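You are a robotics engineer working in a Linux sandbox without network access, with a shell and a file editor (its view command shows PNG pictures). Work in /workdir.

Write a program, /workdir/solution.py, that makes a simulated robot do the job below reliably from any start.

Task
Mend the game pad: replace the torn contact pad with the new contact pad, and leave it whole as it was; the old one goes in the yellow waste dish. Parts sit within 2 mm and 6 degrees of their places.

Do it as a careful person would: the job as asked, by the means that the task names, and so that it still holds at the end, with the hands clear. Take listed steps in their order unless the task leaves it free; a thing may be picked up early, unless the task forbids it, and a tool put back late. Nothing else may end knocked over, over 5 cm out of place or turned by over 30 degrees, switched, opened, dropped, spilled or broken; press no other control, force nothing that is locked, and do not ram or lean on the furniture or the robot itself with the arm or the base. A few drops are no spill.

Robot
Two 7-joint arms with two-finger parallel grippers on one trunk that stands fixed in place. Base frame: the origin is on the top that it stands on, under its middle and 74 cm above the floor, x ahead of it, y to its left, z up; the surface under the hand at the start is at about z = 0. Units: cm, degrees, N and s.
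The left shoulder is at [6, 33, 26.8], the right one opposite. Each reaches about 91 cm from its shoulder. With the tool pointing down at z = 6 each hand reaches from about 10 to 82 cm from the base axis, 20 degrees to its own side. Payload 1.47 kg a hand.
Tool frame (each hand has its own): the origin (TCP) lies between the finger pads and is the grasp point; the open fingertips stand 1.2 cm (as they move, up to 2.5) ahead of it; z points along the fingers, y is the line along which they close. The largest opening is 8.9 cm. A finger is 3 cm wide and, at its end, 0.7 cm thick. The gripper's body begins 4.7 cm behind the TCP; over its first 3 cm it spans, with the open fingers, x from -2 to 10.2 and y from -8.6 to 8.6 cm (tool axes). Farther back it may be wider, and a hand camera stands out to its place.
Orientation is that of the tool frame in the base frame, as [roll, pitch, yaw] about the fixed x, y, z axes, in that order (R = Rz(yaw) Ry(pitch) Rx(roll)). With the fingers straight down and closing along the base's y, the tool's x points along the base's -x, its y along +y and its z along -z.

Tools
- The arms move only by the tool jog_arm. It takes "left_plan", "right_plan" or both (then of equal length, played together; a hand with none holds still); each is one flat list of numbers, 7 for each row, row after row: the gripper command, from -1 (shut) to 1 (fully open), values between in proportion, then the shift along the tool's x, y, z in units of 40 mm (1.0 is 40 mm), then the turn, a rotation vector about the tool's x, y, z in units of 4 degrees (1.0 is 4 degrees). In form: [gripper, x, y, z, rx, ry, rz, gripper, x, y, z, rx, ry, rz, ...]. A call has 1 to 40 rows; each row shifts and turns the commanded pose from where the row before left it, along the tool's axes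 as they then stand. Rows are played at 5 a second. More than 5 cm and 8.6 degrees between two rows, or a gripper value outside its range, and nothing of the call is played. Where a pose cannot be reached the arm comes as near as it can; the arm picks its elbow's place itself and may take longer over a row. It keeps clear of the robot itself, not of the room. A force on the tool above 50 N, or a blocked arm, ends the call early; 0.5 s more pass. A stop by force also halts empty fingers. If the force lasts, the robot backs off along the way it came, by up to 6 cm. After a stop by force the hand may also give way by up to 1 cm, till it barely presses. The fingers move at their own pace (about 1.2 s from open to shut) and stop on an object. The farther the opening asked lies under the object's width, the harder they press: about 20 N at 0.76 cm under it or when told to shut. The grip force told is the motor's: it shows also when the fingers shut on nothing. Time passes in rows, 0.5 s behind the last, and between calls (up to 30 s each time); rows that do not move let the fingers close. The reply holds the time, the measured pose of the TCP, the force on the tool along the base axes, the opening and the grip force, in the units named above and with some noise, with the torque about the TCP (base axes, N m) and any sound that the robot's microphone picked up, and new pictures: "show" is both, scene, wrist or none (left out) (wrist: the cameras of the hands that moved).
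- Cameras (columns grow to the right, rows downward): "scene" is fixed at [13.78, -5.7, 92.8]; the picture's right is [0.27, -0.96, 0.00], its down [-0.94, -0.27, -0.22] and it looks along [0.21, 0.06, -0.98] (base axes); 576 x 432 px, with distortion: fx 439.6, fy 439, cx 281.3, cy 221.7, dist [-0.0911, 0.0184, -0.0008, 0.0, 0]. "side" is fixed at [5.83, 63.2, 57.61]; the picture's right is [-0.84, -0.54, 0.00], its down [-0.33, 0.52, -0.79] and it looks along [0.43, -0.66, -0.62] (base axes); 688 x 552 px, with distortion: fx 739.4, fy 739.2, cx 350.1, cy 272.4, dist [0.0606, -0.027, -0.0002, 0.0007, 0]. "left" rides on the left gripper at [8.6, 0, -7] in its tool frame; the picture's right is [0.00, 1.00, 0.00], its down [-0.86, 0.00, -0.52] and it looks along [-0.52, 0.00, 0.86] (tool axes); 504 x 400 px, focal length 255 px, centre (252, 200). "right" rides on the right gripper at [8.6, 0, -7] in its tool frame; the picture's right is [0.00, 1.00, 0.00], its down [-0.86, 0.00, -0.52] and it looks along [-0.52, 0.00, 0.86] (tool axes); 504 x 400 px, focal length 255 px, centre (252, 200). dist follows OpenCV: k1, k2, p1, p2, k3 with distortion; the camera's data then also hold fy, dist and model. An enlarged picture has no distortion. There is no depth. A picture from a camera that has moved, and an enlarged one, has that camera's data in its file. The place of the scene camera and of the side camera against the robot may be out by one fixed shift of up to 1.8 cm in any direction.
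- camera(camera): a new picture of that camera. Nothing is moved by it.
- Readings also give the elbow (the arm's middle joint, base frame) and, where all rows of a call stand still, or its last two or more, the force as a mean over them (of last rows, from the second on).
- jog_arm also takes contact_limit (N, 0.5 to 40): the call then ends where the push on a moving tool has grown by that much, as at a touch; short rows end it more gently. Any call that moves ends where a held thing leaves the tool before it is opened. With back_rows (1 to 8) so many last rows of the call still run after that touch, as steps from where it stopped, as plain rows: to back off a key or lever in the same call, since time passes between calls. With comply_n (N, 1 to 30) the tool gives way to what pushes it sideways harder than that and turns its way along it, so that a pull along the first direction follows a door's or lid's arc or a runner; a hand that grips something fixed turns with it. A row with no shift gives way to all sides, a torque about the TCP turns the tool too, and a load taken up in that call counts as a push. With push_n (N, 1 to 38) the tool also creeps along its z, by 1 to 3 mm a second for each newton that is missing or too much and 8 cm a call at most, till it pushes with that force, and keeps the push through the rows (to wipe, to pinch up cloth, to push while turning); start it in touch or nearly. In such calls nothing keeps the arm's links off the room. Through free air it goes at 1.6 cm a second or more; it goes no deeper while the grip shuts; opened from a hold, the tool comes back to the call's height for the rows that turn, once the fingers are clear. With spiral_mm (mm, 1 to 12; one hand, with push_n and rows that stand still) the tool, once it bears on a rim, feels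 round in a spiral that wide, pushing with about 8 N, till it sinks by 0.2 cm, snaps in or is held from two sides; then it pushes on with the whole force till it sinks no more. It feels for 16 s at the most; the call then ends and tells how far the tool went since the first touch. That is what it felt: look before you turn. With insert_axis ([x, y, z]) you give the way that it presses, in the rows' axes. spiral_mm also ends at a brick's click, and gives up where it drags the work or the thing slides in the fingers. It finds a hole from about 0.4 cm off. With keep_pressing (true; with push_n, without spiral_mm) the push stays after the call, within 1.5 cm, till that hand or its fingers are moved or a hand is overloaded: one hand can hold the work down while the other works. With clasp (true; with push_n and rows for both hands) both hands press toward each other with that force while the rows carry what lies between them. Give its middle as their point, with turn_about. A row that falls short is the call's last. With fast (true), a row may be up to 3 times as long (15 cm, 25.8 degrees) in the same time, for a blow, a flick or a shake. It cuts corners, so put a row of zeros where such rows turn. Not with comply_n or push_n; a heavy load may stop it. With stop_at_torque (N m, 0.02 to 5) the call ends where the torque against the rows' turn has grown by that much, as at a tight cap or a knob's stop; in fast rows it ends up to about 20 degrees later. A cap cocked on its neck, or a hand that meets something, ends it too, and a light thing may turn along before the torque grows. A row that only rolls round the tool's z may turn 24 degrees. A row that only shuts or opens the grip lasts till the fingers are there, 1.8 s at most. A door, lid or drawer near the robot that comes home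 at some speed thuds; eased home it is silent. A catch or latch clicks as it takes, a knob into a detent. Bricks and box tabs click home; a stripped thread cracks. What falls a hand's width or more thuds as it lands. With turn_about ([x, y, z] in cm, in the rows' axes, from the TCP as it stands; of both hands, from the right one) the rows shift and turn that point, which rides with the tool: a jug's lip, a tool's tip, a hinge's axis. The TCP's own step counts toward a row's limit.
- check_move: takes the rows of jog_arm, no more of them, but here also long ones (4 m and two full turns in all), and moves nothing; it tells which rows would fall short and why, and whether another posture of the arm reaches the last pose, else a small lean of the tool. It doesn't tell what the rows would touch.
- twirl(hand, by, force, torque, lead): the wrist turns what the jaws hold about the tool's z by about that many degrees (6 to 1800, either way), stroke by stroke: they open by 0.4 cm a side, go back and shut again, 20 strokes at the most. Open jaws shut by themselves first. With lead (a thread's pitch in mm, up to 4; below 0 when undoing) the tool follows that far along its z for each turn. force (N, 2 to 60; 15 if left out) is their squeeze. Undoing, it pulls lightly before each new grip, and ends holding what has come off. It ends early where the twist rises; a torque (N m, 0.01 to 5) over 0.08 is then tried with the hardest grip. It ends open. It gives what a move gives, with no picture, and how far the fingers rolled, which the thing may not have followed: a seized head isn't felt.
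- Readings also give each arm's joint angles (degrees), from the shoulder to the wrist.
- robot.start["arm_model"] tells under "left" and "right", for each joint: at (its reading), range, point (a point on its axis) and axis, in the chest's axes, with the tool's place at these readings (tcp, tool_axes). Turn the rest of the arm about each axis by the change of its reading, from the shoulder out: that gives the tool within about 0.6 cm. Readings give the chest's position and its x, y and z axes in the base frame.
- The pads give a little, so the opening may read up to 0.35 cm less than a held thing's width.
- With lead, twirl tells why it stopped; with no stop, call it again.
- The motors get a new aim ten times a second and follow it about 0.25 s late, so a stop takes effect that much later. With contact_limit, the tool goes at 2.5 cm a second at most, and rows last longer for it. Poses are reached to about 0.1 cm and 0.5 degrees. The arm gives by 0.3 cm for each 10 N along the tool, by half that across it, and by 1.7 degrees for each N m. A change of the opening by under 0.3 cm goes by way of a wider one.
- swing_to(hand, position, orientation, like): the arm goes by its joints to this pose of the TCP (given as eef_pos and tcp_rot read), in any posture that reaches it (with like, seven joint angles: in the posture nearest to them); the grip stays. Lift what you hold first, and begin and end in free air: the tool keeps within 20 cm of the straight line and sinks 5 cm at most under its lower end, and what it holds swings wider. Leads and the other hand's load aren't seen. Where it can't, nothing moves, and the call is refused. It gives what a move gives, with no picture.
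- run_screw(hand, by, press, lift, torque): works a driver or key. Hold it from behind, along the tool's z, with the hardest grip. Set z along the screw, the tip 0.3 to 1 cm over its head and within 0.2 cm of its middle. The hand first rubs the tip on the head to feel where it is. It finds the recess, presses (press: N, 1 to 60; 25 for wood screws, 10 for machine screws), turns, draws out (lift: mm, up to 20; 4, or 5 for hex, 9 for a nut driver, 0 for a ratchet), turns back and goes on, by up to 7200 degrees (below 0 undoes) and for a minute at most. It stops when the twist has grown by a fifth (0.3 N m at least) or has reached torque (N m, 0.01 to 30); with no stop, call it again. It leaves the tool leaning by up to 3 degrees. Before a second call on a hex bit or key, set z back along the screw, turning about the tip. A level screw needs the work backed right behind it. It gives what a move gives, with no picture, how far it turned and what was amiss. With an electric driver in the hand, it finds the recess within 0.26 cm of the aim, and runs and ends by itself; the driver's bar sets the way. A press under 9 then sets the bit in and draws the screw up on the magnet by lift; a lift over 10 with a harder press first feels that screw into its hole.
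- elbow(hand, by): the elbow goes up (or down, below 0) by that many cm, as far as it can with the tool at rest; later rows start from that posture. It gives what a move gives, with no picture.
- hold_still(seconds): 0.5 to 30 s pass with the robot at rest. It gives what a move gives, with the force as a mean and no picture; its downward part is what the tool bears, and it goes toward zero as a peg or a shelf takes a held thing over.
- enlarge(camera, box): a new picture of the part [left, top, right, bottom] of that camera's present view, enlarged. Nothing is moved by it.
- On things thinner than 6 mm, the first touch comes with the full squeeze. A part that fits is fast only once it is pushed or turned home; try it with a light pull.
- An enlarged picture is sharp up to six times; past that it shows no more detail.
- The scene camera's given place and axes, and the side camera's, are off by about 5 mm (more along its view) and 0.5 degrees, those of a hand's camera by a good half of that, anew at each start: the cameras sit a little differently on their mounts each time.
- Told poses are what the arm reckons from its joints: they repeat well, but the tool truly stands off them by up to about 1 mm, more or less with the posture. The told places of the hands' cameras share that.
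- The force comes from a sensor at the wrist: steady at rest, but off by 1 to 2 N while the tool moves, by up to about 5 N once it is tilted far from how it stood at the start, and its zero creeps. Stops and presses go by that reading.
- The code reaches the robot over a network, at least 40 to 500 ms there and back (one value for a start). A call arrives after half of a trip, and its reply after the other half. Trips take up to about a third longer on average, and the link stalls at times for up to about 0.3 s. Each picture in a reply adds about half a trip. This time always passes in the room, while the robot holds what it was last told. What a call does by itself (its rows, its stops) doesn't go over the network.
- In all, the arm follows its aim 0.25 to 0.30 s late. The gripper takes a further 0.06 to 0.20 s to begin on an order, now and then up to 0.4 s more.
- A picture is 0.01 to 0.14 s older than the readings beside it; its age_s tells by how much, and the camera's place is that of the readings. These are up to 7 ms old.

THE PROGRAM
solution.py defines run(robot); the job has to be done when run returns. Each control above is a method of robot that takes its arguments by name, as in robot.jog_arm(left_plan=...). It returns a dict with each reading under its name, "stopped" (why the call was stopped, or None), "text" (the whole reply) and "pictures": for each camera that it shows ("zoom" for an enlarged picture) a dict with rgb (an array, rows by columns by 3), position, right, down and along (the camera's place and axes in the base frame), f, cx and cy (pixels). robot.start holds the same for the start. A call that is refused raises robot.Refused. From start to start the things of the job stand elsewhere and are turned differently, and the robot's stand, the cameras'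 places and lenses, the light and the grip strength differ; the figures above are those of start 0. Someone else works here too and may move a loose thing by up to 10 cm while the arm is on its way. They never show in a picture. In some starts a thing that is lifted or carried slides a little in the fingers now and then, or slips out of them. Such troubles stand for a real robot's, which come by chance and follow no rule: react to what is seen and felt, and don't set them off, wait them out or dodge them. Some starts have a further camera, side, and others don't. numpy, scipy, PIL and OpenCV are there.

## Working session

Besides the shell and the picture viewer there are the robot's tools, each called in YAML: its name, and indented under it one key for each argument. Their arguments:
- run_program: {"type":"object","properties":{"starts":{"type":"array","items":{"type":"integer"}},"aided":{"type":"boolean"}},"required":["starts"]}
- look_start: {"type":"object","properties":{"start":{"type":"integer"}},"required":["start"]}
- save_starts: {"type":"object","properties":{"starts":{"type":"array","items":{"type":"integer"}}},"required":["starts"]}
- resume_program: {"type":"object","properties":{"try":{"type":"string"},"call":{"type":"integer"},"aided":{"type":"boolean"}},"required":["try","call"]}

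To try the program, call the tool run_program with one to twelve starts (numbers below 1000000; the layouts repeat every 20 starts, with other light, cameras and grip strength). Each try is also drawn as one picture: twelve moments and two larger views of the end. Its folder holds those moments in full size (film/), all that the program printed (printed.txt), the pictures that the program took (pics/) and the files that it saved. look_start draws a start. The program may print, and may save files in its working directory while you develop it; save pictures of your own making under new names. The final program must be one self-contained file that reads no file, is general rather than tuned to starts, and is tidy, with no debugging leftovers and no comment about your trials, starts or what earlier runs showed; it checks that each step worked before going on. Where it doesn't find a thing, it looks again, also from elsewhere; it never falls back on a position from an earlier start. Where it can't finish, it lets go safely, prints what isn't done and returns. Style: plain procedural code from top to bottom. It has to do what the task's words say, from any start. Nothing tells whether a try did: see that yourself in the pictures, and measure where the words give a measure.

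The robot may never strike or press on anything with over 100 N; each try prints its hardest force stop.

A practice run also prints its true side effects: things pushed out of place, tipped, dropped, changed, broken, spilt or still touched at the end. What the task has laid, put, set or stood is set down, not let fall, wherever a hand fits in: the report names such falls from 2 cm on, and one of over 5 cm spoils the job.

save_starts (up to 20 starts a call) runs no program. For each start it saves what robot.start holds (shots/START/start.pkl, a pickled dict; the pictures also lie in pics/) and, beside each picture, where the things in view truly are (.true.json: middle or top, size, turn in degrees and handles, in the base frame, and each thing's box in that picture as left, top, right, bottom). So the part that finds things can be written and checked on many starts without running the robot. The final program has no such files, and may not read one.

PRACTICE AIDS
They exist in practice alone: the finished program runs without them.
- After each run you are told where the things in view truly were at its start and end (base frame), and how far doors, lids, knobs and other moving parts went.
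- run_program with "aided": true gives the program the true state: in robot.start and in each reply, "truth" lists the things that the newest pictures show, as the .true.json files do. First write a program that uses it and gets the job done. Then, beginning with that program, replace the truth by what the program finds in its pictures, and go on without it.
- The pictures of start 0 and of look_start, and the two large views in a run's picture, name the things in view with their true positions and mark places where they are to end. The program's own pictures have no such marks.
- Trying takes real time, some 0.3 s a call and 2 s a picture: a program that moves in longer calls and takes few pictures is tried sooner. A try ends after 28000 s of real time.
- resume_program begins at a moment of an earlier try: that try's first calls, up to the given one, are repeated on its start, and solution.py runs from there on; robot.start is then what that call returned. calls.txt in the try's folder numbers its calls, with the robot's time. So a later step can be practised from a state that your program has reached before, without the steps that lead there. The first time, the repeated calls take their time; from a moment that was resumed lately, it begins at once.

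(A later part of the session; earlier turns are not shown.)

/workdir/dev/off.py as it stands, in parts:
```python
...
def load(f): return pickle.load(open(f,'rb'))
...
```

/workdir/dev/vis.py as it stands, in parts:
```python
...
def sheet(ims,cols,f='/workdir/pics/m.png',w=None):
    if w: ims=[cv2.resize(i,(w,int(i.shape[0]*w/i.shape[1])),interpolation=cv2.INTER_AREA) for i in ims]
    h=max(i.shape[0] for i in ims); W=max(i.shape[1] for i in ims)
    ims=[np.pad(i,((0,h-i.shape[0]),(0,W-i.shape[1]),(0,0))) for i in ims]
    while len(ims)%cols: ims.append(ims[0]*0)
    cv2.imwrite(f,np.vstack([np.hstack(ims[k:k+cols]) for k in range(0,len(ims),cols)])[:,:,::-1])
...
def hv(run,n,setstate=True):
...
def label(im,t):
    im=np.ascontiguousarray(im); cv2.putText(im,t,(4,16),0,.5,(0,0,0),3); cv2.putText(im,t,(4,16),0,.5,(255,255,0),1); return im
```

```bash
cd /workdir && cat runs/020_start10/log.txt | cut -c1-150 | sed 's/ | / |/' | awk 'NR>0' | head -330
```

```text
fit v004 closed share 0.85 (26.97 5.98 -0.00 y-0.1 t0.0) [-0.05 0.70 0.00 |0.0 0.0 -0.1] [0.04 0.06 -0.39 | -0.3 -0.1 0.1] 
fit v004 closed share 0.86 (26.97 5.98 -0.00 y-0.1 t0.0) [0.00 0.00 0.00 |0.0 0.0 -0.0] [0.04 0.06 -0.39 | -0.3 -0.1 0.1] 
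search mat t=21 j3=6
  fit v006 mat share 0.79 (27.12 29.45 -0.00 y-0.1 t0.0) [-0.18 0.45 0.00 |0.0 0.0 -0.1]  
  fit v006 mat share 0.66 (27.10 29.45 -0.00 y179.9 t0.0) [0.20 -0.45 0.00 |0.0 0.0 -0.1]  
  fit v006 mat share 0.66 (27.10 29.45 -0.00 y179.9 t0.0) [1.28 -2.06 0.00 |0.0 0.0 9.9]  
  fit v006 mat share 0.30 (27.11 27.66 -0.00 y-0.2 t0.0) [-0.96 0.29 0.00 |0.0 0.0 9.8]  LOW
  fit v006 mat share 0.11 (27.37 25.62 -0.00 y17.7 t0.0) [0.82 -0.08 0.00 |0.0 0.0 -2.3]  LOW
  fit v006 mat share 0.06 (26.61 25.79 -0.00 y-163.9 t0.0) [-0.17 -0.34 0.00 |0.0 0.0 -3.9]  LOW
  fit v006 mat share 0.07 (26.85 25.68 -0.00 y160.3 t0.0) [0.37 0.24 0.00 |0.0 0.0 0.3]  LOW
  fit v006 mat share 0.09 (27.24 26.32 -0.00 y-15.0 t0.0) [-0.23 0.50 0.00 |0.0 0.0 5.0]  LOW
  fit v006 mat share 0.78 (27.12 29.44 -0.00 y-0.1 t0.0) [0.00 -0.01 0.00 |0.0 0.0 -0.1]  
search dish t=30 j3=17
  fit v008 dish share 0.53 (29.15 -14.91 -0.00 y123.4 t0.0) [-0.48 0.40 0.00 |0.0 0.0 3.4]  
  fit v008 dish share 0.54 (29.15 -14.90 -0.00 y-56.6 t0.0) [0.48 -0.39 0.00 |0.0 0.0 3.4]  
  fit v008 dish share 0.27 (28.88 -16.30 -0.00 y33.4 t0.0) [-0.58 0.43 0.00 |0.0 0.0 3.4]  LOW
  fit v008 dish share 0.28 (28.88 -16.30 -0.00 y-146.6 t0.0) [0.58 -0.43 0.00 |0.0 0.0 3.4]  LOW
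  fit v008 dish share 0.27 (29.45 -13.79 -0.00 y33.2 t0.0) [0.89 -0.16 0.00 |0.0 0.0 13.2]  LOW
  fit v008 dish share 0.27 (29.44 -13.79 -0.00 y-146.8 t0.0) [-0.88 0.16 0.00 |0.0 0.0 13.2]  LOW
  fit v008 dish share 0.51 (29.20 -15.02 -0.00 y125.6 t0.0) [0.03 0.05 0.00 |0.0 0.0 -24.4]  LOW
  fit v008 dish share 0.52 (29.22 -15.01 -0.00 y-54.8 t0.0) [-0.01 -0.03 0.00 |0.0 0.0 -24.8]  LOW
  fit v008 dish share 0.64 (29.28 -15.07 -0.00 y-56.8 t0.0) [0.21 0.02 0.00 |0.0 0.0 -0.2]  
search new pad t=41 j3=28
  fit v010 new pad share 0.70 (36.02 5.90 -0.00 y79.8 t0.0) [0.07 0.17 0.00 |0.0 0.0 -0.2]  
  fit v010 new pad share 0.69 (36.02 5.90 -0.00 y170.0 t0.0) [0.17 -0.07 0.00 |0.0 0.0 0.0]  
  fit v010 new pad share 0.69 (36.02 5.90 -0.00 y-100.0 t0.0) [-0.07 -0.17 0.00 |0.0 0.0 -0.0]  
  fit v010 new pad share 0.71 (36.02 5.90 -0.00 y-10.2 t0.0) [-0.17 0.07 0.00 |0.0 0.0 -0.2]  
  fit v010 new pad share 0.70 (36.02 5.90 -0.00 y-10.0 t0.0) [0.22 0.03 0.00 |0.0 0.0 -30.0]  
  fit v010 new pad share 0.70 (36.01 5.90 -0.00 y80.1 t0.0) [0.03 -0.22 0.00 |0.0 0.0 -29.9]  
  fit v010 new pad share 0.68 (36.01 5.90 -0.00 y170.2 t0.0) [-0.22 -0.03 0.00 |0.0 0.0 -29.8]  
  fit v010 new pad share 0.69 (36.01 5.90 -0.00 y-99.8 t0.0) [-0.03 0.22 0.00 |0.0 0.0 -29.8]  
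  fit v010 new pad share 0.69 (36.02 5.90 -0.00 y-10.3 t0.0) [-0.00 -0.00 0.00 |0.0 0.0 -0.0]  
bring rear shell aside t=58 j3=-28
  fit v012 rear shell share 0.81 (26.99 5.94 2.60 y-0.3 t0.0) [0.02 -0.04 0.00 |0.0 0.0 -0.2]  
  pick rear shell False t=62 j3=12
    move t=67 touch 4 ok off -0.02 -0.02 0.00 F [-0.1, 0.3, -0.2] o 6.48  
    fit v013 rear shell share 0.84 (26.98 5.90 2.60 y-0.3 t0.0) [-0.00 -0.04 0.00 |0.0 0.0 -0.0]  
    -> False o=5.00 g=28 F=[-0.1, 0.4, 0.2] tool (26.98 5.91 5.49 y89.6 t0.1)
  lay_aside t=70 j3=12
    carry (50.60 37.99 -0.00 y-0.1 t0.0) t=70 j3=12
      move t=75 touch None ok off 0.02 0.02 0.09 F [0.4, -0.2, -0.1] o 5.08 HEARD: POP 
      fit v014 rear shell share 0.53 (50.64 37.97 1.35 y2.6 t0.3) [-0.06 -0.05 -0.08 |-0.5 0.0 2.9]  
      -> True
    move t=78 touch 3 STOP off 0.00 -0.01 1.74 F [-0.8, 0.3, 0.5] o 5.0  
    carry (50.60 40.99 -0.00 y-0.1 t0.0) t=78 j3=-16
      fit v015 rear shell share 0.59 (50.62 41.02 1.09 y-0.4 t0.4) [0.01 -0.06 -0.04 |-0.3 0.1 -0.3]  
      -> True
    move t=84 touch 3 STOP off 0.02 -0.00 1.48 F [0.3, 0.4, -0.2] o 5.0  
    carry (53.60 38.49 -0.00 y-0.1 t0.0) t=84 j3=-17
      fit v016 rear shell share 0.59 (53.61 38.46 1.00 y-0.7 t0.5) [0.01 -0.03 -0.04 |-0.4 0.1 -0.4]  
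      -> True
    move t=90 touch 3 STOP off 0.01 0.02 1.47 F [0.1, 0.4, 1.0] o 5.0  
    carry (50.60 43.99 -0.00 y-0.1 t0.0) t=90 j3=-14
      fit v017 rear shell share 0.60 (50.61 43.97 0.94 y-0.4 t0.2) [0.01 -0.01 -0.03 |-0.6 0.1 -0.3]  
      -> True
    move t=96 touch 3 STOP off 0.05 0.00 1.32 F [-0.1, 0.2, 0.5] o 5.0  
    carry (53.60 41.49 -0.00 y-0.1 t0.0) t=96 j3=-16
      fit v018 rear shell share 0.62 (53.52 41.43 0.99 y-0.2 t0.7) [0.00 -0.03 -0.01 |-0.5 0.1 -0.2]  
      -> True
    move t=102 touch 3 STOP off -0.01 0.02 1.28 F [0.3, 0.3, -0.2] o 5.0  
    carry (39.10 48.49 -0.00 y-0.1 t0.0) t=102 j3=-14
      fit v019 rear shell share 0.63 (39.06 48.51 1.04 y-0.4 t0.4) [0.01 0.00 -0.04 |-0.6 0.0 -0.3]  
      -> True
    move t=108 touch 3 STOP off 0.03 0.04 1.13 F [0.4, -0.2, 0.5] o 5.0  
    carry (36.10 48.49 -0.00 y-0.1 t0.0) t=108 j3=-22
      fit v020 rear shell share 0.63 (36.07 48.48 1.02 y-0.0 t0.3) [0.00 -0.02 -0.02 |-0.4 0.1 -0.1]  
      -> True
    move t=114 touch 3 STOP off 0.02 0.05 1.06 F [0.2, 0.3, 0.5] o 5.0  
  fit v021 rear shell share 0.94 (36.05 48.21 -0.00 y-2.1 t0.0) [-0.05 -0.28 0.00 |0.0 0.0 -2.0]  
bring cell aside t=119 j3=-25
  fit v022 cell share 0.75 (26.95 5.78 3.60 y-1.2 t0.0) [-0.02 -0.20 0.00 |0.0 0.0 -1.1]  
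  pick cell False t=123 j3=23
    move t=129 touch 4 ok off -0.04 -0.03 0.02 F [0.2, 0.1, 0.6] o 3.96  
    fit v023 cell share 0.93 (26.95 5.75 3.60 y-1.3 t0.0) [0.01 -0.04 0.00 |0.0 0.0 -0.0]  
    move t=132 touch None ok off 0.03 -0.04 0.07 F [0.5, 0.4, 0.7] o 3.2 HEARD: POP 
    -> False o=3.20 g=28 F=[0.5, 0.4, 0.7] tool (26.96 5.73 6.38 y88.7 t0.1)
  lay_aside t=132 j3=24
    carry (14.00 6.99 -0.00 y-0.1 t0.0) t=132 j3=24
      fit v024 cell share 0.47 (13.97 6.95 1.01 y-0.4 t0.3) [-0.01 0.00 0.01 |-0.0 0.0 -0.1]  LOW
      -> True
    move t=138 touch 3 STOP off 0.00 0.01 0.60 F [0.2, 0.1, 0.7] o 3.2  
  fit v025 cell share 0.70 (13.97 7.20 -0.00 y-1.4 t0.0) [-0.03 0.20 0.00 |0.0 0.0 -1.3]  
bring left key aside t=143 j3=31
  fit v026 left key share 0.97 (29.08 9.83 2.20 y-0.1 t0.0) [0.00 0.05 0.00 |0.0 0.0 0.0]  
  pick left key False t=147 j3=0
    move t=152 touch 4 ok off 0.03 -0.01 -0.06 F [0.3, 0.2, 0.1] o 3.08  
    fit v027 left key share 0.97 (29.04 9.82 2.20 y-0.2 t0.0) [-0.04 -0.00 0.00 |0.0 0.0 -0.1]  
    -> False o=2.40 g=28 F=[0.3, -0.3, 0.3] tool (30.99 9.80 5.15 y-0.2 t0.4)
  lay_aside t=155 j3=0
    carry (34.83 13.00 -0.00 y-0.1 t0.0) t=155 j3=0
      move t=157 touch None ok off -0.02 0.11 0.03 F [0.2, 0.0, 0.2] o 2.4 HEARD: POP 
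      fit v028 left key share 0.95 (34.78 12.99 0.88 y0.3 t0.5) [0.01 -0.01 -0.05 |-0.0 0.5 0.2]  
      -> True
    move t=162 touch 3 STOP off -0.01 -0.05 0.43 F [0.5, -0.1, 0.8] o 2.4  
  fit v029 left key share 0.92 (34.84 13.00 -0.00 y-0.1 t0.0) [0.01 -0.00 0.00 |0.0 0.0 -0.0]  
bring right key aside t=166 j3=-4
  fit v030 right key share 0.94 (29.07 2.22 2.20 y-0.1 t0.0) [0.01 0.04 0.00 |0.0 0.0 0.0]  
  pick right key False t=168 j3=6
    move t=172 touch 4 ok off 0.02 -0.02 -0.01 F [0.4, 0.6, 0.2] o 3.08  
    fit v031 right key share 0.98 (29.04 2.22 2.20 y-0.1 t0.0) [-0.03 -0.01 0.00 |0.0 0.0 -0.1]  
    -> False o=2.40 g=27 F=[0.5, 0.5, 0.1] tool (30.98 2.21 5.21 y0.3 t0.2)
  lay_aside t=175 j3=6
    carry (34.83 -1.50 -0.00 y-0.1 t0.0) t=175 j3=6
      move t=177 touch None ok off 0.02 0.05 -0.02 F [-0.3, 0.4, -0.1] o 2.4 HEARD: POP 
      fit v032 right key share 0.95 (34.83 -1.57 0.99 y-0.4 t0.4) [0.00 -0.00 -0.09 |0.0 0.3 -0.1]  
      -> True
    move t=182 touch 3 STOP off 0.06 -0.05 0.45 F [-0.2, 0.1, 0.6] o 2.4  
  fit v033 right key share 0.90 (34.89 -1.48 -0.00 y-0.6 t0.0) [0.06 0.02 0.00 |0.0 0.0 -0.5]  
bring left motor aside t=186 j3=6
  fit v034 left motor share 0.87 (22.95 11.30 2.20 y0.2 t0.0) [0.07 0.01 0.00 |0.0 0.0 0.3]  
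  pick left motor False t=189 j3=8
    move t=195 touch 4 ok off -0.03 0.00 -0.03 F [0.1, -0.2, -0.7] o 2.4  
    fit v035 left motor share 0.77 (22.89 11.30 2.20 y0.8 t0.0) [-0.06 0.01 0.00 |0.0 0.0 0.6]  
    -> False o=1.60 g=20 F=[0.2, 2.5, 0.2] tool (22.94 11.33 5.19 y0.2 t0.3)
  lay_aside t=196 j3=8
    carry (14.90 0.50 -0.00 y-0.1 t0.0) t=196 j3=8
      move t=199 touch None ok off -0.03 -0.11 0.05 F [0.2, 0.0, -0.5] o 1.6 HEARD: POP 
      fit v036 left motor share 0.84 (14.96 0.55 0.95 y-0.4 t0.5) [0.01 -0.02 -0.09 |0.0 0.6 -0.1]  
      -> True
    move t=204 touch 3 STOP off 0.01 -0.08 0.42 F [0.2, 0.2, 0.8] o 1.6  
  fit v037 left motor share 0.94 (14.95 0.47 -0.00 y-0.0 t0.0) [0.06 -0.03 0.00 |0.0 0.0 0.1]  
bring right motor aside t=208 j3=22
  fit v038 right motor share 0.85 (22.90 0.73 2.20 y-0.5 t0.0) [0.04 0.04 0.00 |0.0 0.0 -0.4]  
  pick right motor False t=210 j3=16
    move t=214 touch 4 ok off -0.02 0.02 -0.03 F [0.2, 0.1, 0.2] o 2.4  
    fit v039 right motor share 0.77 (22.87 0.74 2.20 y-1.1 t0.0) [-0.03 0.01 0.00 |0.0 0.0 -0.7]  
    move t=216 touch None ok off 0.01 -0.01 0.02 F [0.5, -0.4, 0.9] o 1.6 HEARD: POP 
    -> False o=1.60 g=19 F=[0.5, -0.4, 0.9] tool (22.90 0.73 5.20 y-0.3 t0.3)
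  lay_aside t=216 j3=16
    carry (14.90 -5.50 -0.00 y-0.1 t0.0) t=216 j3=16
      fit v040 right motor share 0.98 (14.93 -5.47 0.93 y-0.3 t0.2) [0.02 -0.01 -0.07 |0.0 0.2 0.0]  
      -> True
    move t=223 touch 3 STOP off 0.02 -0.03 0.46 F [-0.1, 0.2, 0.8] o 1.6  
  fit v041 right motor share 0.98 (14.98 -5.54 -0.00 y0.3 t0.0) [0.08 -0.04 0.00 |0.0 0.0 0.4]  
bring frame aside t=228 j3=25
  fit v042 frame share 0.90 (26.98 5.96 3.06 y-0.2 t0.0) [0.01 -0.02 0.00 |0.0 0.0 -0.1]  
  pick frame False t=232 j3=16
    move t=237 touch 4 ok off -0.03 -0.00 -0.02 F [0.5, 0.2, 0.3] o 4.32  
    fit v043 frame share 0.84 (26.97 5.92 3.06 y-0.2 t0.0) [-0.01 -0.04 0.00 |0.0 0.0 -0.0]  
    -> False o=3.60 g=27 F=[0.5, 0.1, 0.6] tool (26.99 5.95 5.58 y89.9 t0.1)
  lay_aside t=240 j3=17
    carry (25.00 51.00 -0.00 y-0.1 t0.0) t=240 j3=17
      move t=244 touch None ok off -0.00 0.10 0.06 F [0.2, -0.2, 0.2] o 3.6 HEARD: POP 
      fit v044 frame share 0.89 (25.04 51.09 0.83 y-0.3 t0.3) [0.01 0.03 -0.21 |-0.0 -0.0 -0.1]  
      -> True
    move t=249 touch 3 STOP off 0.04 0.03 0.35 F [0.2, -0.3, 0.9] o 3.6  
  fit v045 frame share 0.76 (25.01 51.04 -0.00 y-0.4 t0.0) [0.01 0.04 0.00 |0.0 0.0 -0.2]  
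bring board aside t=253 j3=-45
  fit v046 board share 0.62 (26.97 5.91 2.90 y0.2 t0.0) [-0.00 -0.07 0.00 |0.0 0.0 0.3]  
  pick board False t=258 j3=6
    move t=262 touch 4 ok off 0.06 0.01 0.02 F [0.2, -0.3, 0.4] o 4.35  
    fit v047 board share 0.60 (26.97 5.97 2.90 y0.3 t0.0) [0.00 0.06 0.00 |0.0 0.0 0.1]  
    -> False o=3.60 g=23 F=[-0.3, 0.6, 0.1] tool (26.93 5.91 5.16 y90.3 t0.3)
  lay_aside t=264 j3=7
    carry (28.32 29.44 1.20 y-0.1 t0.0) t=264 j3=7
      fit v048 board share 0.88 (28.25 29.43 2.04 y-0.6 t0.2) [0.02 0.04 -0.21 |-0.0 0.0 -0.2]  
      -> True
    move t=272 touch 3 STOP off -0.07 0.04 0.34 F [0.5, 0.1, 0.7] o 3.6  
  fit v049 board share 0.68 (28.32 29.35 1.20 y0.1 t0.0) [-0.01 -0.09 0.00 |0.0 0.0 0.2]  
bring torn pad dish t=276 j3=-15
  search dish t=276 j3=-15
    fit v052 dish share 0.62 (29.32 -15.05 -0.01 y123.3 t1.1) [0.22 0.01 -0.01 |-1.1 -0.1 3.3]  
    fit v052 dish share 0.62 (29.32 -15.05 -0.01 y-56.7 t1.1) [-0.21 -0.01 -0.01 |1.1 0.1 3.3]  
    fit v052 dish share 0.27 (30.47 -15.27 -0.03 y33.4 t3.2) [0.76 0.48 -0.03 |2.8 -1.5 3.4]  LOW
    fit v052 dish share 0.28 (30.47 -15.16 0.06 y-146.9 t5.7) [-0.81 -0.58 0.06 |-4.9 2.9 3.0]  LOW
    fit v052 dish share 0.56 (29.18 -15.03 -0.09 y125.5 t0.9) [0.14 -0.15 -0.09 |0.8 -0.3 -24.5]  
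    fit v052 dish share 0.54 (29.19 -15.03 -0.08 y-54.5 t1.2) [-0.13 0.15 -0.08 |-1.2 -0.2 -24.5]  
    fit v052 dish share 0.17 (29.52 -15.79 0.10 y96.8 t2.4) [-0.56 -0.29 0.10 |-2.4 0.4 6.8]  LOW
    fit v052 dish share 0.18 (29.45 -15.87 -0.03 y-85.8 t1.3) [0.64 0.22 -0.03 |1.3 -0.3 4.2]  LOW
    fit v052 dish share 0.68 (29.30 -15.07 -0.00 y123.3 t0.0) [-0.01 0.03 0.00 |0.0 0.0 0.1]  
  fit v053 torn pad share 0.77 (26.97 10.33 2.20 y-0.4 t0.0) [-0.01 -0.05 0.00 |0.0 0.0 -0.3]  
  pick torn pad False t=295 j3=-29
    move t=301 touch 4 ok off 0.03 -0.01 0.09 F [0.3, -0.2, 1.0] o 3.2  
    fit v054 torn pad share 0.67 (26.96 10.28 2.20 y-0.3 t0.0) [-0.01 -0.05 0.00 |0.0 0.0 0.1]  
    -> False o=2.81 g=27 F=[0.1, -0.3, 0.7] tool (27.00 10.34 5.03 y89.4 t0.2)
  put_in_dish t=304 j3=-30
    carry (29.30 -15.07 0.40 y-56.7 t0.0) t=304 j3=-30
      fit v055 torn pad share 0.90 (29.32 -15.08 3.08 y-56.8 t0.1) [0.01 -0.01 0.01 |0.1 -0.0 0.1]  
      -> True
    fit v056 dish share 0.77 (29.20 -15.10 -0.00 y-56.8 t0.0) [-0.03 -0.09 0.00 |0.0 0.0 -0.1]  
    move t=313 touch 3 STOP off 0.02 0.04 0.52 F [0.1, -0.1, 0.7] o 2.81  
  fit v057 torn pad share 0.79 (29.33 -15.02 0.40 y-57.2 t0.0) [-0.03 0.06 0.00 |0.0 0.0 -0.5]  
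bring new pad seat t=318 j3=-17
  fit v058 new pad share 0.81 (35.99 5.90 -0.00 y-10.0 t0.0) [-0.02 -0.01 0.00 |0.0 0.0 0.2]  
  pick new pad True t=321 j3=-30
    move t=326 touch 4 ok off 0.01 -0.04 -0.00 F [0.3, -0.1, 0.4] o 3.67  
    fit v059 new pad share 0.70 (36.01 5.83 -0.00 y-10.1 t0.0) [0.03 -0.06 0.00 |0.0 0.0 -0.1]  
    -> True o=2.81 g=27 F=[0.3, 0.1, 0.2] tool (35.99 5.84 2.74 y80.0 t0.1)
  carry (26.96 10.28 2.20 y-0.3 t0.0) t=329 j3=-30
    fit v060 new pad share 0.68 (26.93 10.33 3.85 y-0.5 t0.4) [0.02 0.01 0.01 |-0.4 -0.0 -0.0]  
    -> True
  insert t=333 j3=-31
    move t=336 touch 3 STOP off 0.03 0.03 0.50 F [-0.8, 0.0, 1.2] o 2.81  
    move t=338 touch 8 STOP off 0.04 -0.01 0.70 F [-0.5, 0.9, 1.7] o 2.81  
    -> True
  fit v061 new pad share 0.98 (26.93 10.34 2.20 y-0.6 t0.0) [-0.03 0.06 0.00 |0.0 0.0 -0.3]  
bring board seat t=342 j3=-30
  fit v062 board share 0.75 (28.31 29.37 1.20 y0.1 t0.0) [-0.01 0.02 0.00 |0.0 0.0 -0.0]  
  pick board True t=345 j3=-42
    move t=351 touch 4 ok off 0.01 0.01 -0.04 F [0.0, -0.2, 0.6] o 4.88  
    fit v063 board share 0.66 (28.33 29.29 1.20 y0.2 t0.0) [0.02 -0.09 0.00 |0.0 0.0 0.1]  
    -> True o=3.60 g=27 F=[0.2, -0.3, 0.5] tool (28.32 29.37 3.37 y90.1 t0.1)
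  carry (26.97 5.97 2.90 y0.3 t0.0) t=354 j3=-48
    fit v064 board share 0.77 (26.99 6.09 4.47 y0.0 t0.4) [0.01 0.06 -0.08 |-0.5 0.1 -0.1]  
    -> True
  insert t=358 j3=-28
    move t=360 touch 3 STOP off 0.01 -0.02 1.11 F [0.1, -1.4, -0.6] o 3.6  
    move t=365 touch 3 STOP off 0.00 -0.02 0.34 F [0.2, 0.2, 1.4] o 3.6  
    move t=367 touch 8 STOP off 0.01 -0.05 0.54 F [0.2, 0.3, 0.8] o 3.6  
    -> True
  fit v065 board share 0.69 (27.05 5.93 2.90 y0.3 t0.0) [0.08 -0.04 0.00 |0.0 0.0 0.1]  
bring frame seat t=371 j3=-26
  fit v066 frame share 0.85 (25.01 50.91 -0.00 y-0.4 t0.0) [-0.00 -0.13 0.00 |0.0 0.0 -0.0]  
  pick frame True t=376 j3=-67
    move t=381 touch 4 ok off -0.03 -0.03 -0.01 F [-0.1, 0.2, 0.6] o 4.91  
    fit v067 frame share 0.87 (24.99 50.95 -0.00 y-0.3 t0.0) [-0.02 0.04 0.00 |0.0 0.0 0.1]  
    -> True o=3.60 g=27 F=[0.4, 0.2, 0.7] tool (24.99 50.87 2.72 y89.5 t0.1)
  carry (26.97 5.92 3.06 y-0.2 t0.0) t=384 j3=-82
    fit v068 frame share 0.92 (26.96 6.06 4.48 y-0.2 t0.2) [0.01 0.10 -0.18 |-0.2 0.0 -0.0]  
    -> True
  insert t=390 j3=-27
    move t=394 touch 3 STOP off 0.03 0.06 0.28 F [0.4, 0.2, 0.9] o 3.6 HEARD: SNAP 
    -> True
  fit v069 frame share 0.91 (26.96 5.95 3.06 y-0.3 t0.0) [-0.01 0.03 0.00 |0.0 0.0 -0.0]  
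bring right motor seat t=398 j3=-26
  fit v070 right motor share 0.96 (14.98 -5.54 -0.00 y0.2 t0.0) [0.00 -0.00 0.00 |0.0 0.0 -0.0]  
  pick right motor True t=402 j3=-15
    move t=408 touch 4 ok off -0.01 -0.02 0.03 F [0.2, 0.3, 0.5] o 2.99  
    fit v071 right motor share 0.95 (14.96 -5.56 -0.00 y0.4 t0.0) [-0.03 -0.02 0.00 |0.0 0.0 0.1]  
    -> True o=1.60 g=20 F=[0.1, 0.1, 1.1] tool (14.95 -5.58 2.93 y0.2 t0.1)
  carry (22.87 0.74 2.20 y-1.1 t0.0) t=410 j3=-18
    fit v072 right motor share 0.82 (23.00 0.74 3.80 y-1.7 t0.5) [0.01 -0.02 0.02 |-0.0 0.5 -0.3]  
    -> True
  insert t=413 j3=-25
    move t=417 touch 3 STOP off 0.04 -0.04 0.33 F [0.5, 0.1, 1.0] o 1.6 HEARD: SNAP 
    -> True
  fit v073 right motor share 0.87 (22.91 0.72 2.20 y-2.0 t0.0) [0.03 -0.02 0.00 |0.0 0.0 -0.9]  
bring left motor seat t=421 j3=-24
  fit v074 left motor share 0.89 (14.93 0.47 -0.00 y-0.0 t0.0) [-0.02 -0.00 0.00 |0.0 0.0 0.0]  
  pick left motor True t=424 j3=-16
    move t=429 touch 4 ok off -0.01 0.02 -0.01 F [0.1, 0.0, 0.5] o 2.99  
    fit v075 left motor share 0.96 (14.89 0.47 -0.00 y0.5 t0.0) [-0.04 0.00 0.00 |0.0 0.0 0.5]  
    -> True o=1.60 g=19 F=[-0.1, -0.2, 0.4] tool (14.90 0.50 3.00 y0.2 t0.2)
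  carry (22.89 11.30 2.20 y0.8 t0.0) t=431 j3=-15
    fit v076 left motor share 0.86 (22.96 11.32 3.72 y0.5 t0.2) [0.01 -0.01 -0.06 |0.0 0.2 -0.1]  
    -> True
  insert t=435 j3=-28
    move t=439 touch 3 STOP off 0.01 -0.02 0.34 F [-1.2, 0.4, -0.1] o 1.6 HEARD: SNAP 
    -> True
  fit v077 left motor share 0.89 (22.93 11.33 2.20 y1.2 t0.0) [0.04 0.03 0.00 |0.0 0.0 0.4]  
bring right key seat t=443 j3=-27
  fit v078 right key share 0.90 (34.90 -1.47 -0.00 y-0.6 t0.0) [0.00 0.01 0.00 |0.0 0.0 -0.0]  
  pick right key True t=446 j3=-31
    move t=452 touch 4 ok off -0.03 -0.02 0.01 F [0.0, -0.1, 0.7] o 3.72  
    fit v079 right key share 0.92 (34.90 -1.47 -0.00 y-0.7 t0.0) [0.00 0.00 0.00 |0.0 0.0 -0.0]  
    -> True o=2.40 g=27 F=[0.0, 0.4, 0.5] tool (36.77 -1.52 3.01 y-0.8 t0.4)
  carry (29.04 2.22 2.20 y-0.1 t0.0) t=454 j3=-28
    fit v080 right key share 0.98 (29.05 2.29 3.75 y-0.3 t0.1) [-0.01 -0.01 -0.11 |0.0 0.2 0.1]  
    -> True
  insert t=458 j3=-31
    move t=462 touch 3 STOP off 0.03 -0.03 0.32 F [-0.3, -0.3, -0.1] o 2.4 HEARD: SNAP 
    move t=463 touch None ok off -0.03 0.02 0.08 F [0.3, 0.0, 0.8] o 3.08 HEARD: POP 
    -> False
  fit v081 right key share 0.97 (29.15 2.20 2.20 y-0.2 t0.0) [0.11 -0.02 0.00 |0.0 0.0 -0.1]  
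  pick right key True t=466 j3=-30
    move t=470 touch 4 ok off 0.01 -0.04 -0.03 F [0.0, 0.0, 0.6] o 3.08  
    fit v082 right key share 0.98 (29.16 2.20 2.20 y-0.2 t0.0) [0.00 0.01 0.00 |0.0 0.0 0.0]  
    -> True o=2.40 g=27 F=[0.4, 0.1, 0.6] tool (31.06 2.17 5.16 y-0.3 t0.1)
  carry (29.04 2.22 2.20 y-0.1 t0.0) t=472 j3=-29
    fit v083 right key share 0.98 (29.06 2.22 3.74 y-0.3 t0.3) [-0.02 -0.00 -0.04 |-0.0 -0.2 0.0]  
    -> True
  insert t=475 j3=-29
    move t=478 touch 3 STOP off -0.02 -0.01 1.06 F [0.5, 0.2, 1.9] o 2.4 HEARD: POP 
    move t=483 touch 3 STOP off 0.01 0.02 0.25 F [-0.3, -0.1, 0.4] o 2.4 HEARD: SNAP 
    -> True
  fit v084 right key share 0.97 (29.10 2.22 2.20 y0.1 t0.0) [0.06 0.01 0.00 |0.0 0.0 0.2]  
bring left key seat t=487 j3=-28
  fit v085 left key share 0.92 (34.85 12.99 -0.00 y-0.2 t0.0) [0.02 -0.01 0.00 |0.0 0.0 -0.1]  
  pick left key True t=489 j3=-36
    move t=495 touch 4 ok off 0.01 -0.00 -0.07 F [0.5, 0.3, 0.8] o 3.67  
    fit v086 left key share 0.94 (34.82 12.98 -0.00 y-0.1 t0.0) [-0.03 -0.01 0.00 |0.0 0.0 0.1]  
    -> True o=2.40 g=27 F=[0.3, 0.0, 0.6] tool (36.76 12.97 2.93 y-0.1 t0.0)
  carry (29.04 9.82 2.20 y-0.2 t0.0) t=498 j3=-34
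    fit v087 left key share 0.99 (29.11 9.86 3.69 y-0.6 t0.2) [-0.00 -0.01 -0.10 |0.0 0.2 0.0]  
    -> True
  insert t=501 j3=-34
    move t=505 touch 3 STOP off -0.00 -0.02 0.32 F [0.0, 0.2, 1.4] o 2.4 HEARD: SNAP 
    -> True
  fit v088 left key share 0.95 (29.06 9.79 2.20 y-0.4 t0.0) [0.01 -0.03 0.00 |0.0 0.0 -0.2]  
bring cell seat t=510 j3=-32
  fit v089 cell share 0.69 (13.97 7.18 -0.00 y-1.4 t0.0) [-0.00 -0.02 0.00 |0.0 0.0 -0.0]  
  pick cell True t=514 j3=4
    move t=519 touch 4 ok off -0.05 -0.08 0.03 F [0.3, 0.2, 0.8] o 4.61  
    fit v090 cell share 0.88 (13.98 7.13 -0.00 y-1.3 t0.0) [0.01 -0.05 0.00 |0.0 0.0 0.1]  
    -> True o=3.20 g=27 F=[0.6, 0.1, 0.9] tool (13.92 7.10 2.74 y88.7 t0.2)
  carry (26.95 5.75 3.60 y-1.3 t0.0) t=522 j3=4
    fit v091 cell share 0.50 (26.87 5.69 5.24 y-1.4 t0.2) [-0.00 0.00 -0.02 |-0.1 0.0 -0.0]  LOW
    -> True
  insert t=526 j3=-9
    move t=529 touch 3 STOP off -0.03 0.01 0.64 F [0.9, 0.6, 0.5] o 3.2  
    move t=531 touch 8 STOP off 0.05 0.09 0.55 F [0.6, 3.5, 2.1] o 3.2 HEARD: SNAP 
    -> True
  fit v092 cell share 0.72 (26.94 5.78 3.60 y-1.8 t0.0) [-0.02 0.04 0.00 |0.0 0.0 -0.5]  
bring rear shell seat t=535 j3=-9
  fit v093 rear shell share 0.97 (36.01 48.19 -0.00 y-1.9 t0.0) [-0.04 -0.02 0.00 |0.0 0.0 0.2]  
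  pick rear shell True t=540 j3=-59
    move t=546 touch 4 ok off -0.02 0.03 0.02 F [0.1, 0.3, 0.5] o 7.07  
    fit v094 rear shell share 0.92 (36.02 48.14 -0.00 y-2.1 t0.0) [0.02 -0.05 0.00 |0.0 0.0 -0.2]  
    -> True o=5.00 g=28 F=[0.3, -0.3, 0.9] tool (35.98 48.21 2.88 y88.0 t0.1)
  carry (26.98 5.90 2.60 y-0.3 t0.0) t=549 j3=-68
    fit v095 rear shell share 0.86 (26.99 5.94 4.26 y-0.3 t0.5) [-0.00 -0.02 -0.02 |-0.5 0.1 -0.1]  
    -> True
  insert t=555 j3=-14
    move t=559 touch 3 STOP off 0.01 -0.03 0.40 F [-0.2, -1.7, -1.8] o 5.0 HEARD: SNAP 
    -> True
  fit v096 rear shell share 0.82 (27.00 5.95 2.60 y-0.3 t0.0) [0.01 0.05 0.00 |0.0 0.0 -0.0]  
PRINT The new contact pad is in, the game pad is closed and the torn pad lies in the dish.
END t=565 cpu=18
```

View /workdir/runs/020_start10/film.png

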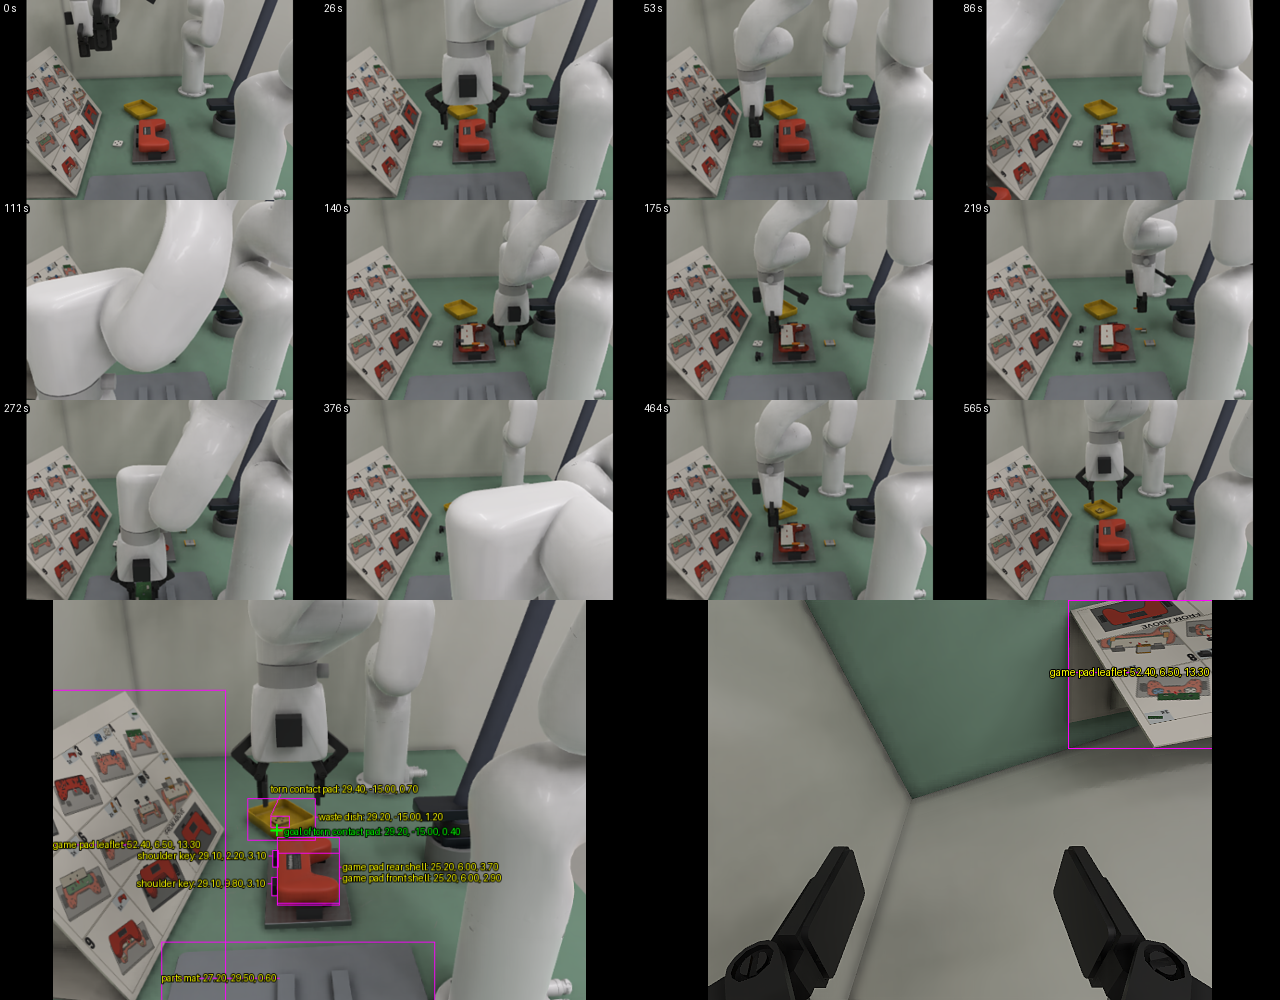

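```bash
cd /workdir && cat > /tmp/t.py <<'E'
exec(open('/workdir/dev/vis.py').read())
ims=[label(hv('020*',n).rgb,str(n)) for n in (1,11,14,17,19,20,21)]
e=pickle.load(open(glob.glob('runs/020*/end.pkl')[0],'rb'))
m=e['strange']; im=cv2.applyColorMap(np.clip(m*25,0,255).astype(np.uint8),cv2.COLORMAP_JET)[::-1,::-1,::-1]
ims.append(cv2.resize(im,(500,400),interpolation=0))
sheet(ims,4,w=480)
E
python /tmp/t.py
```

```text
(no output)
```

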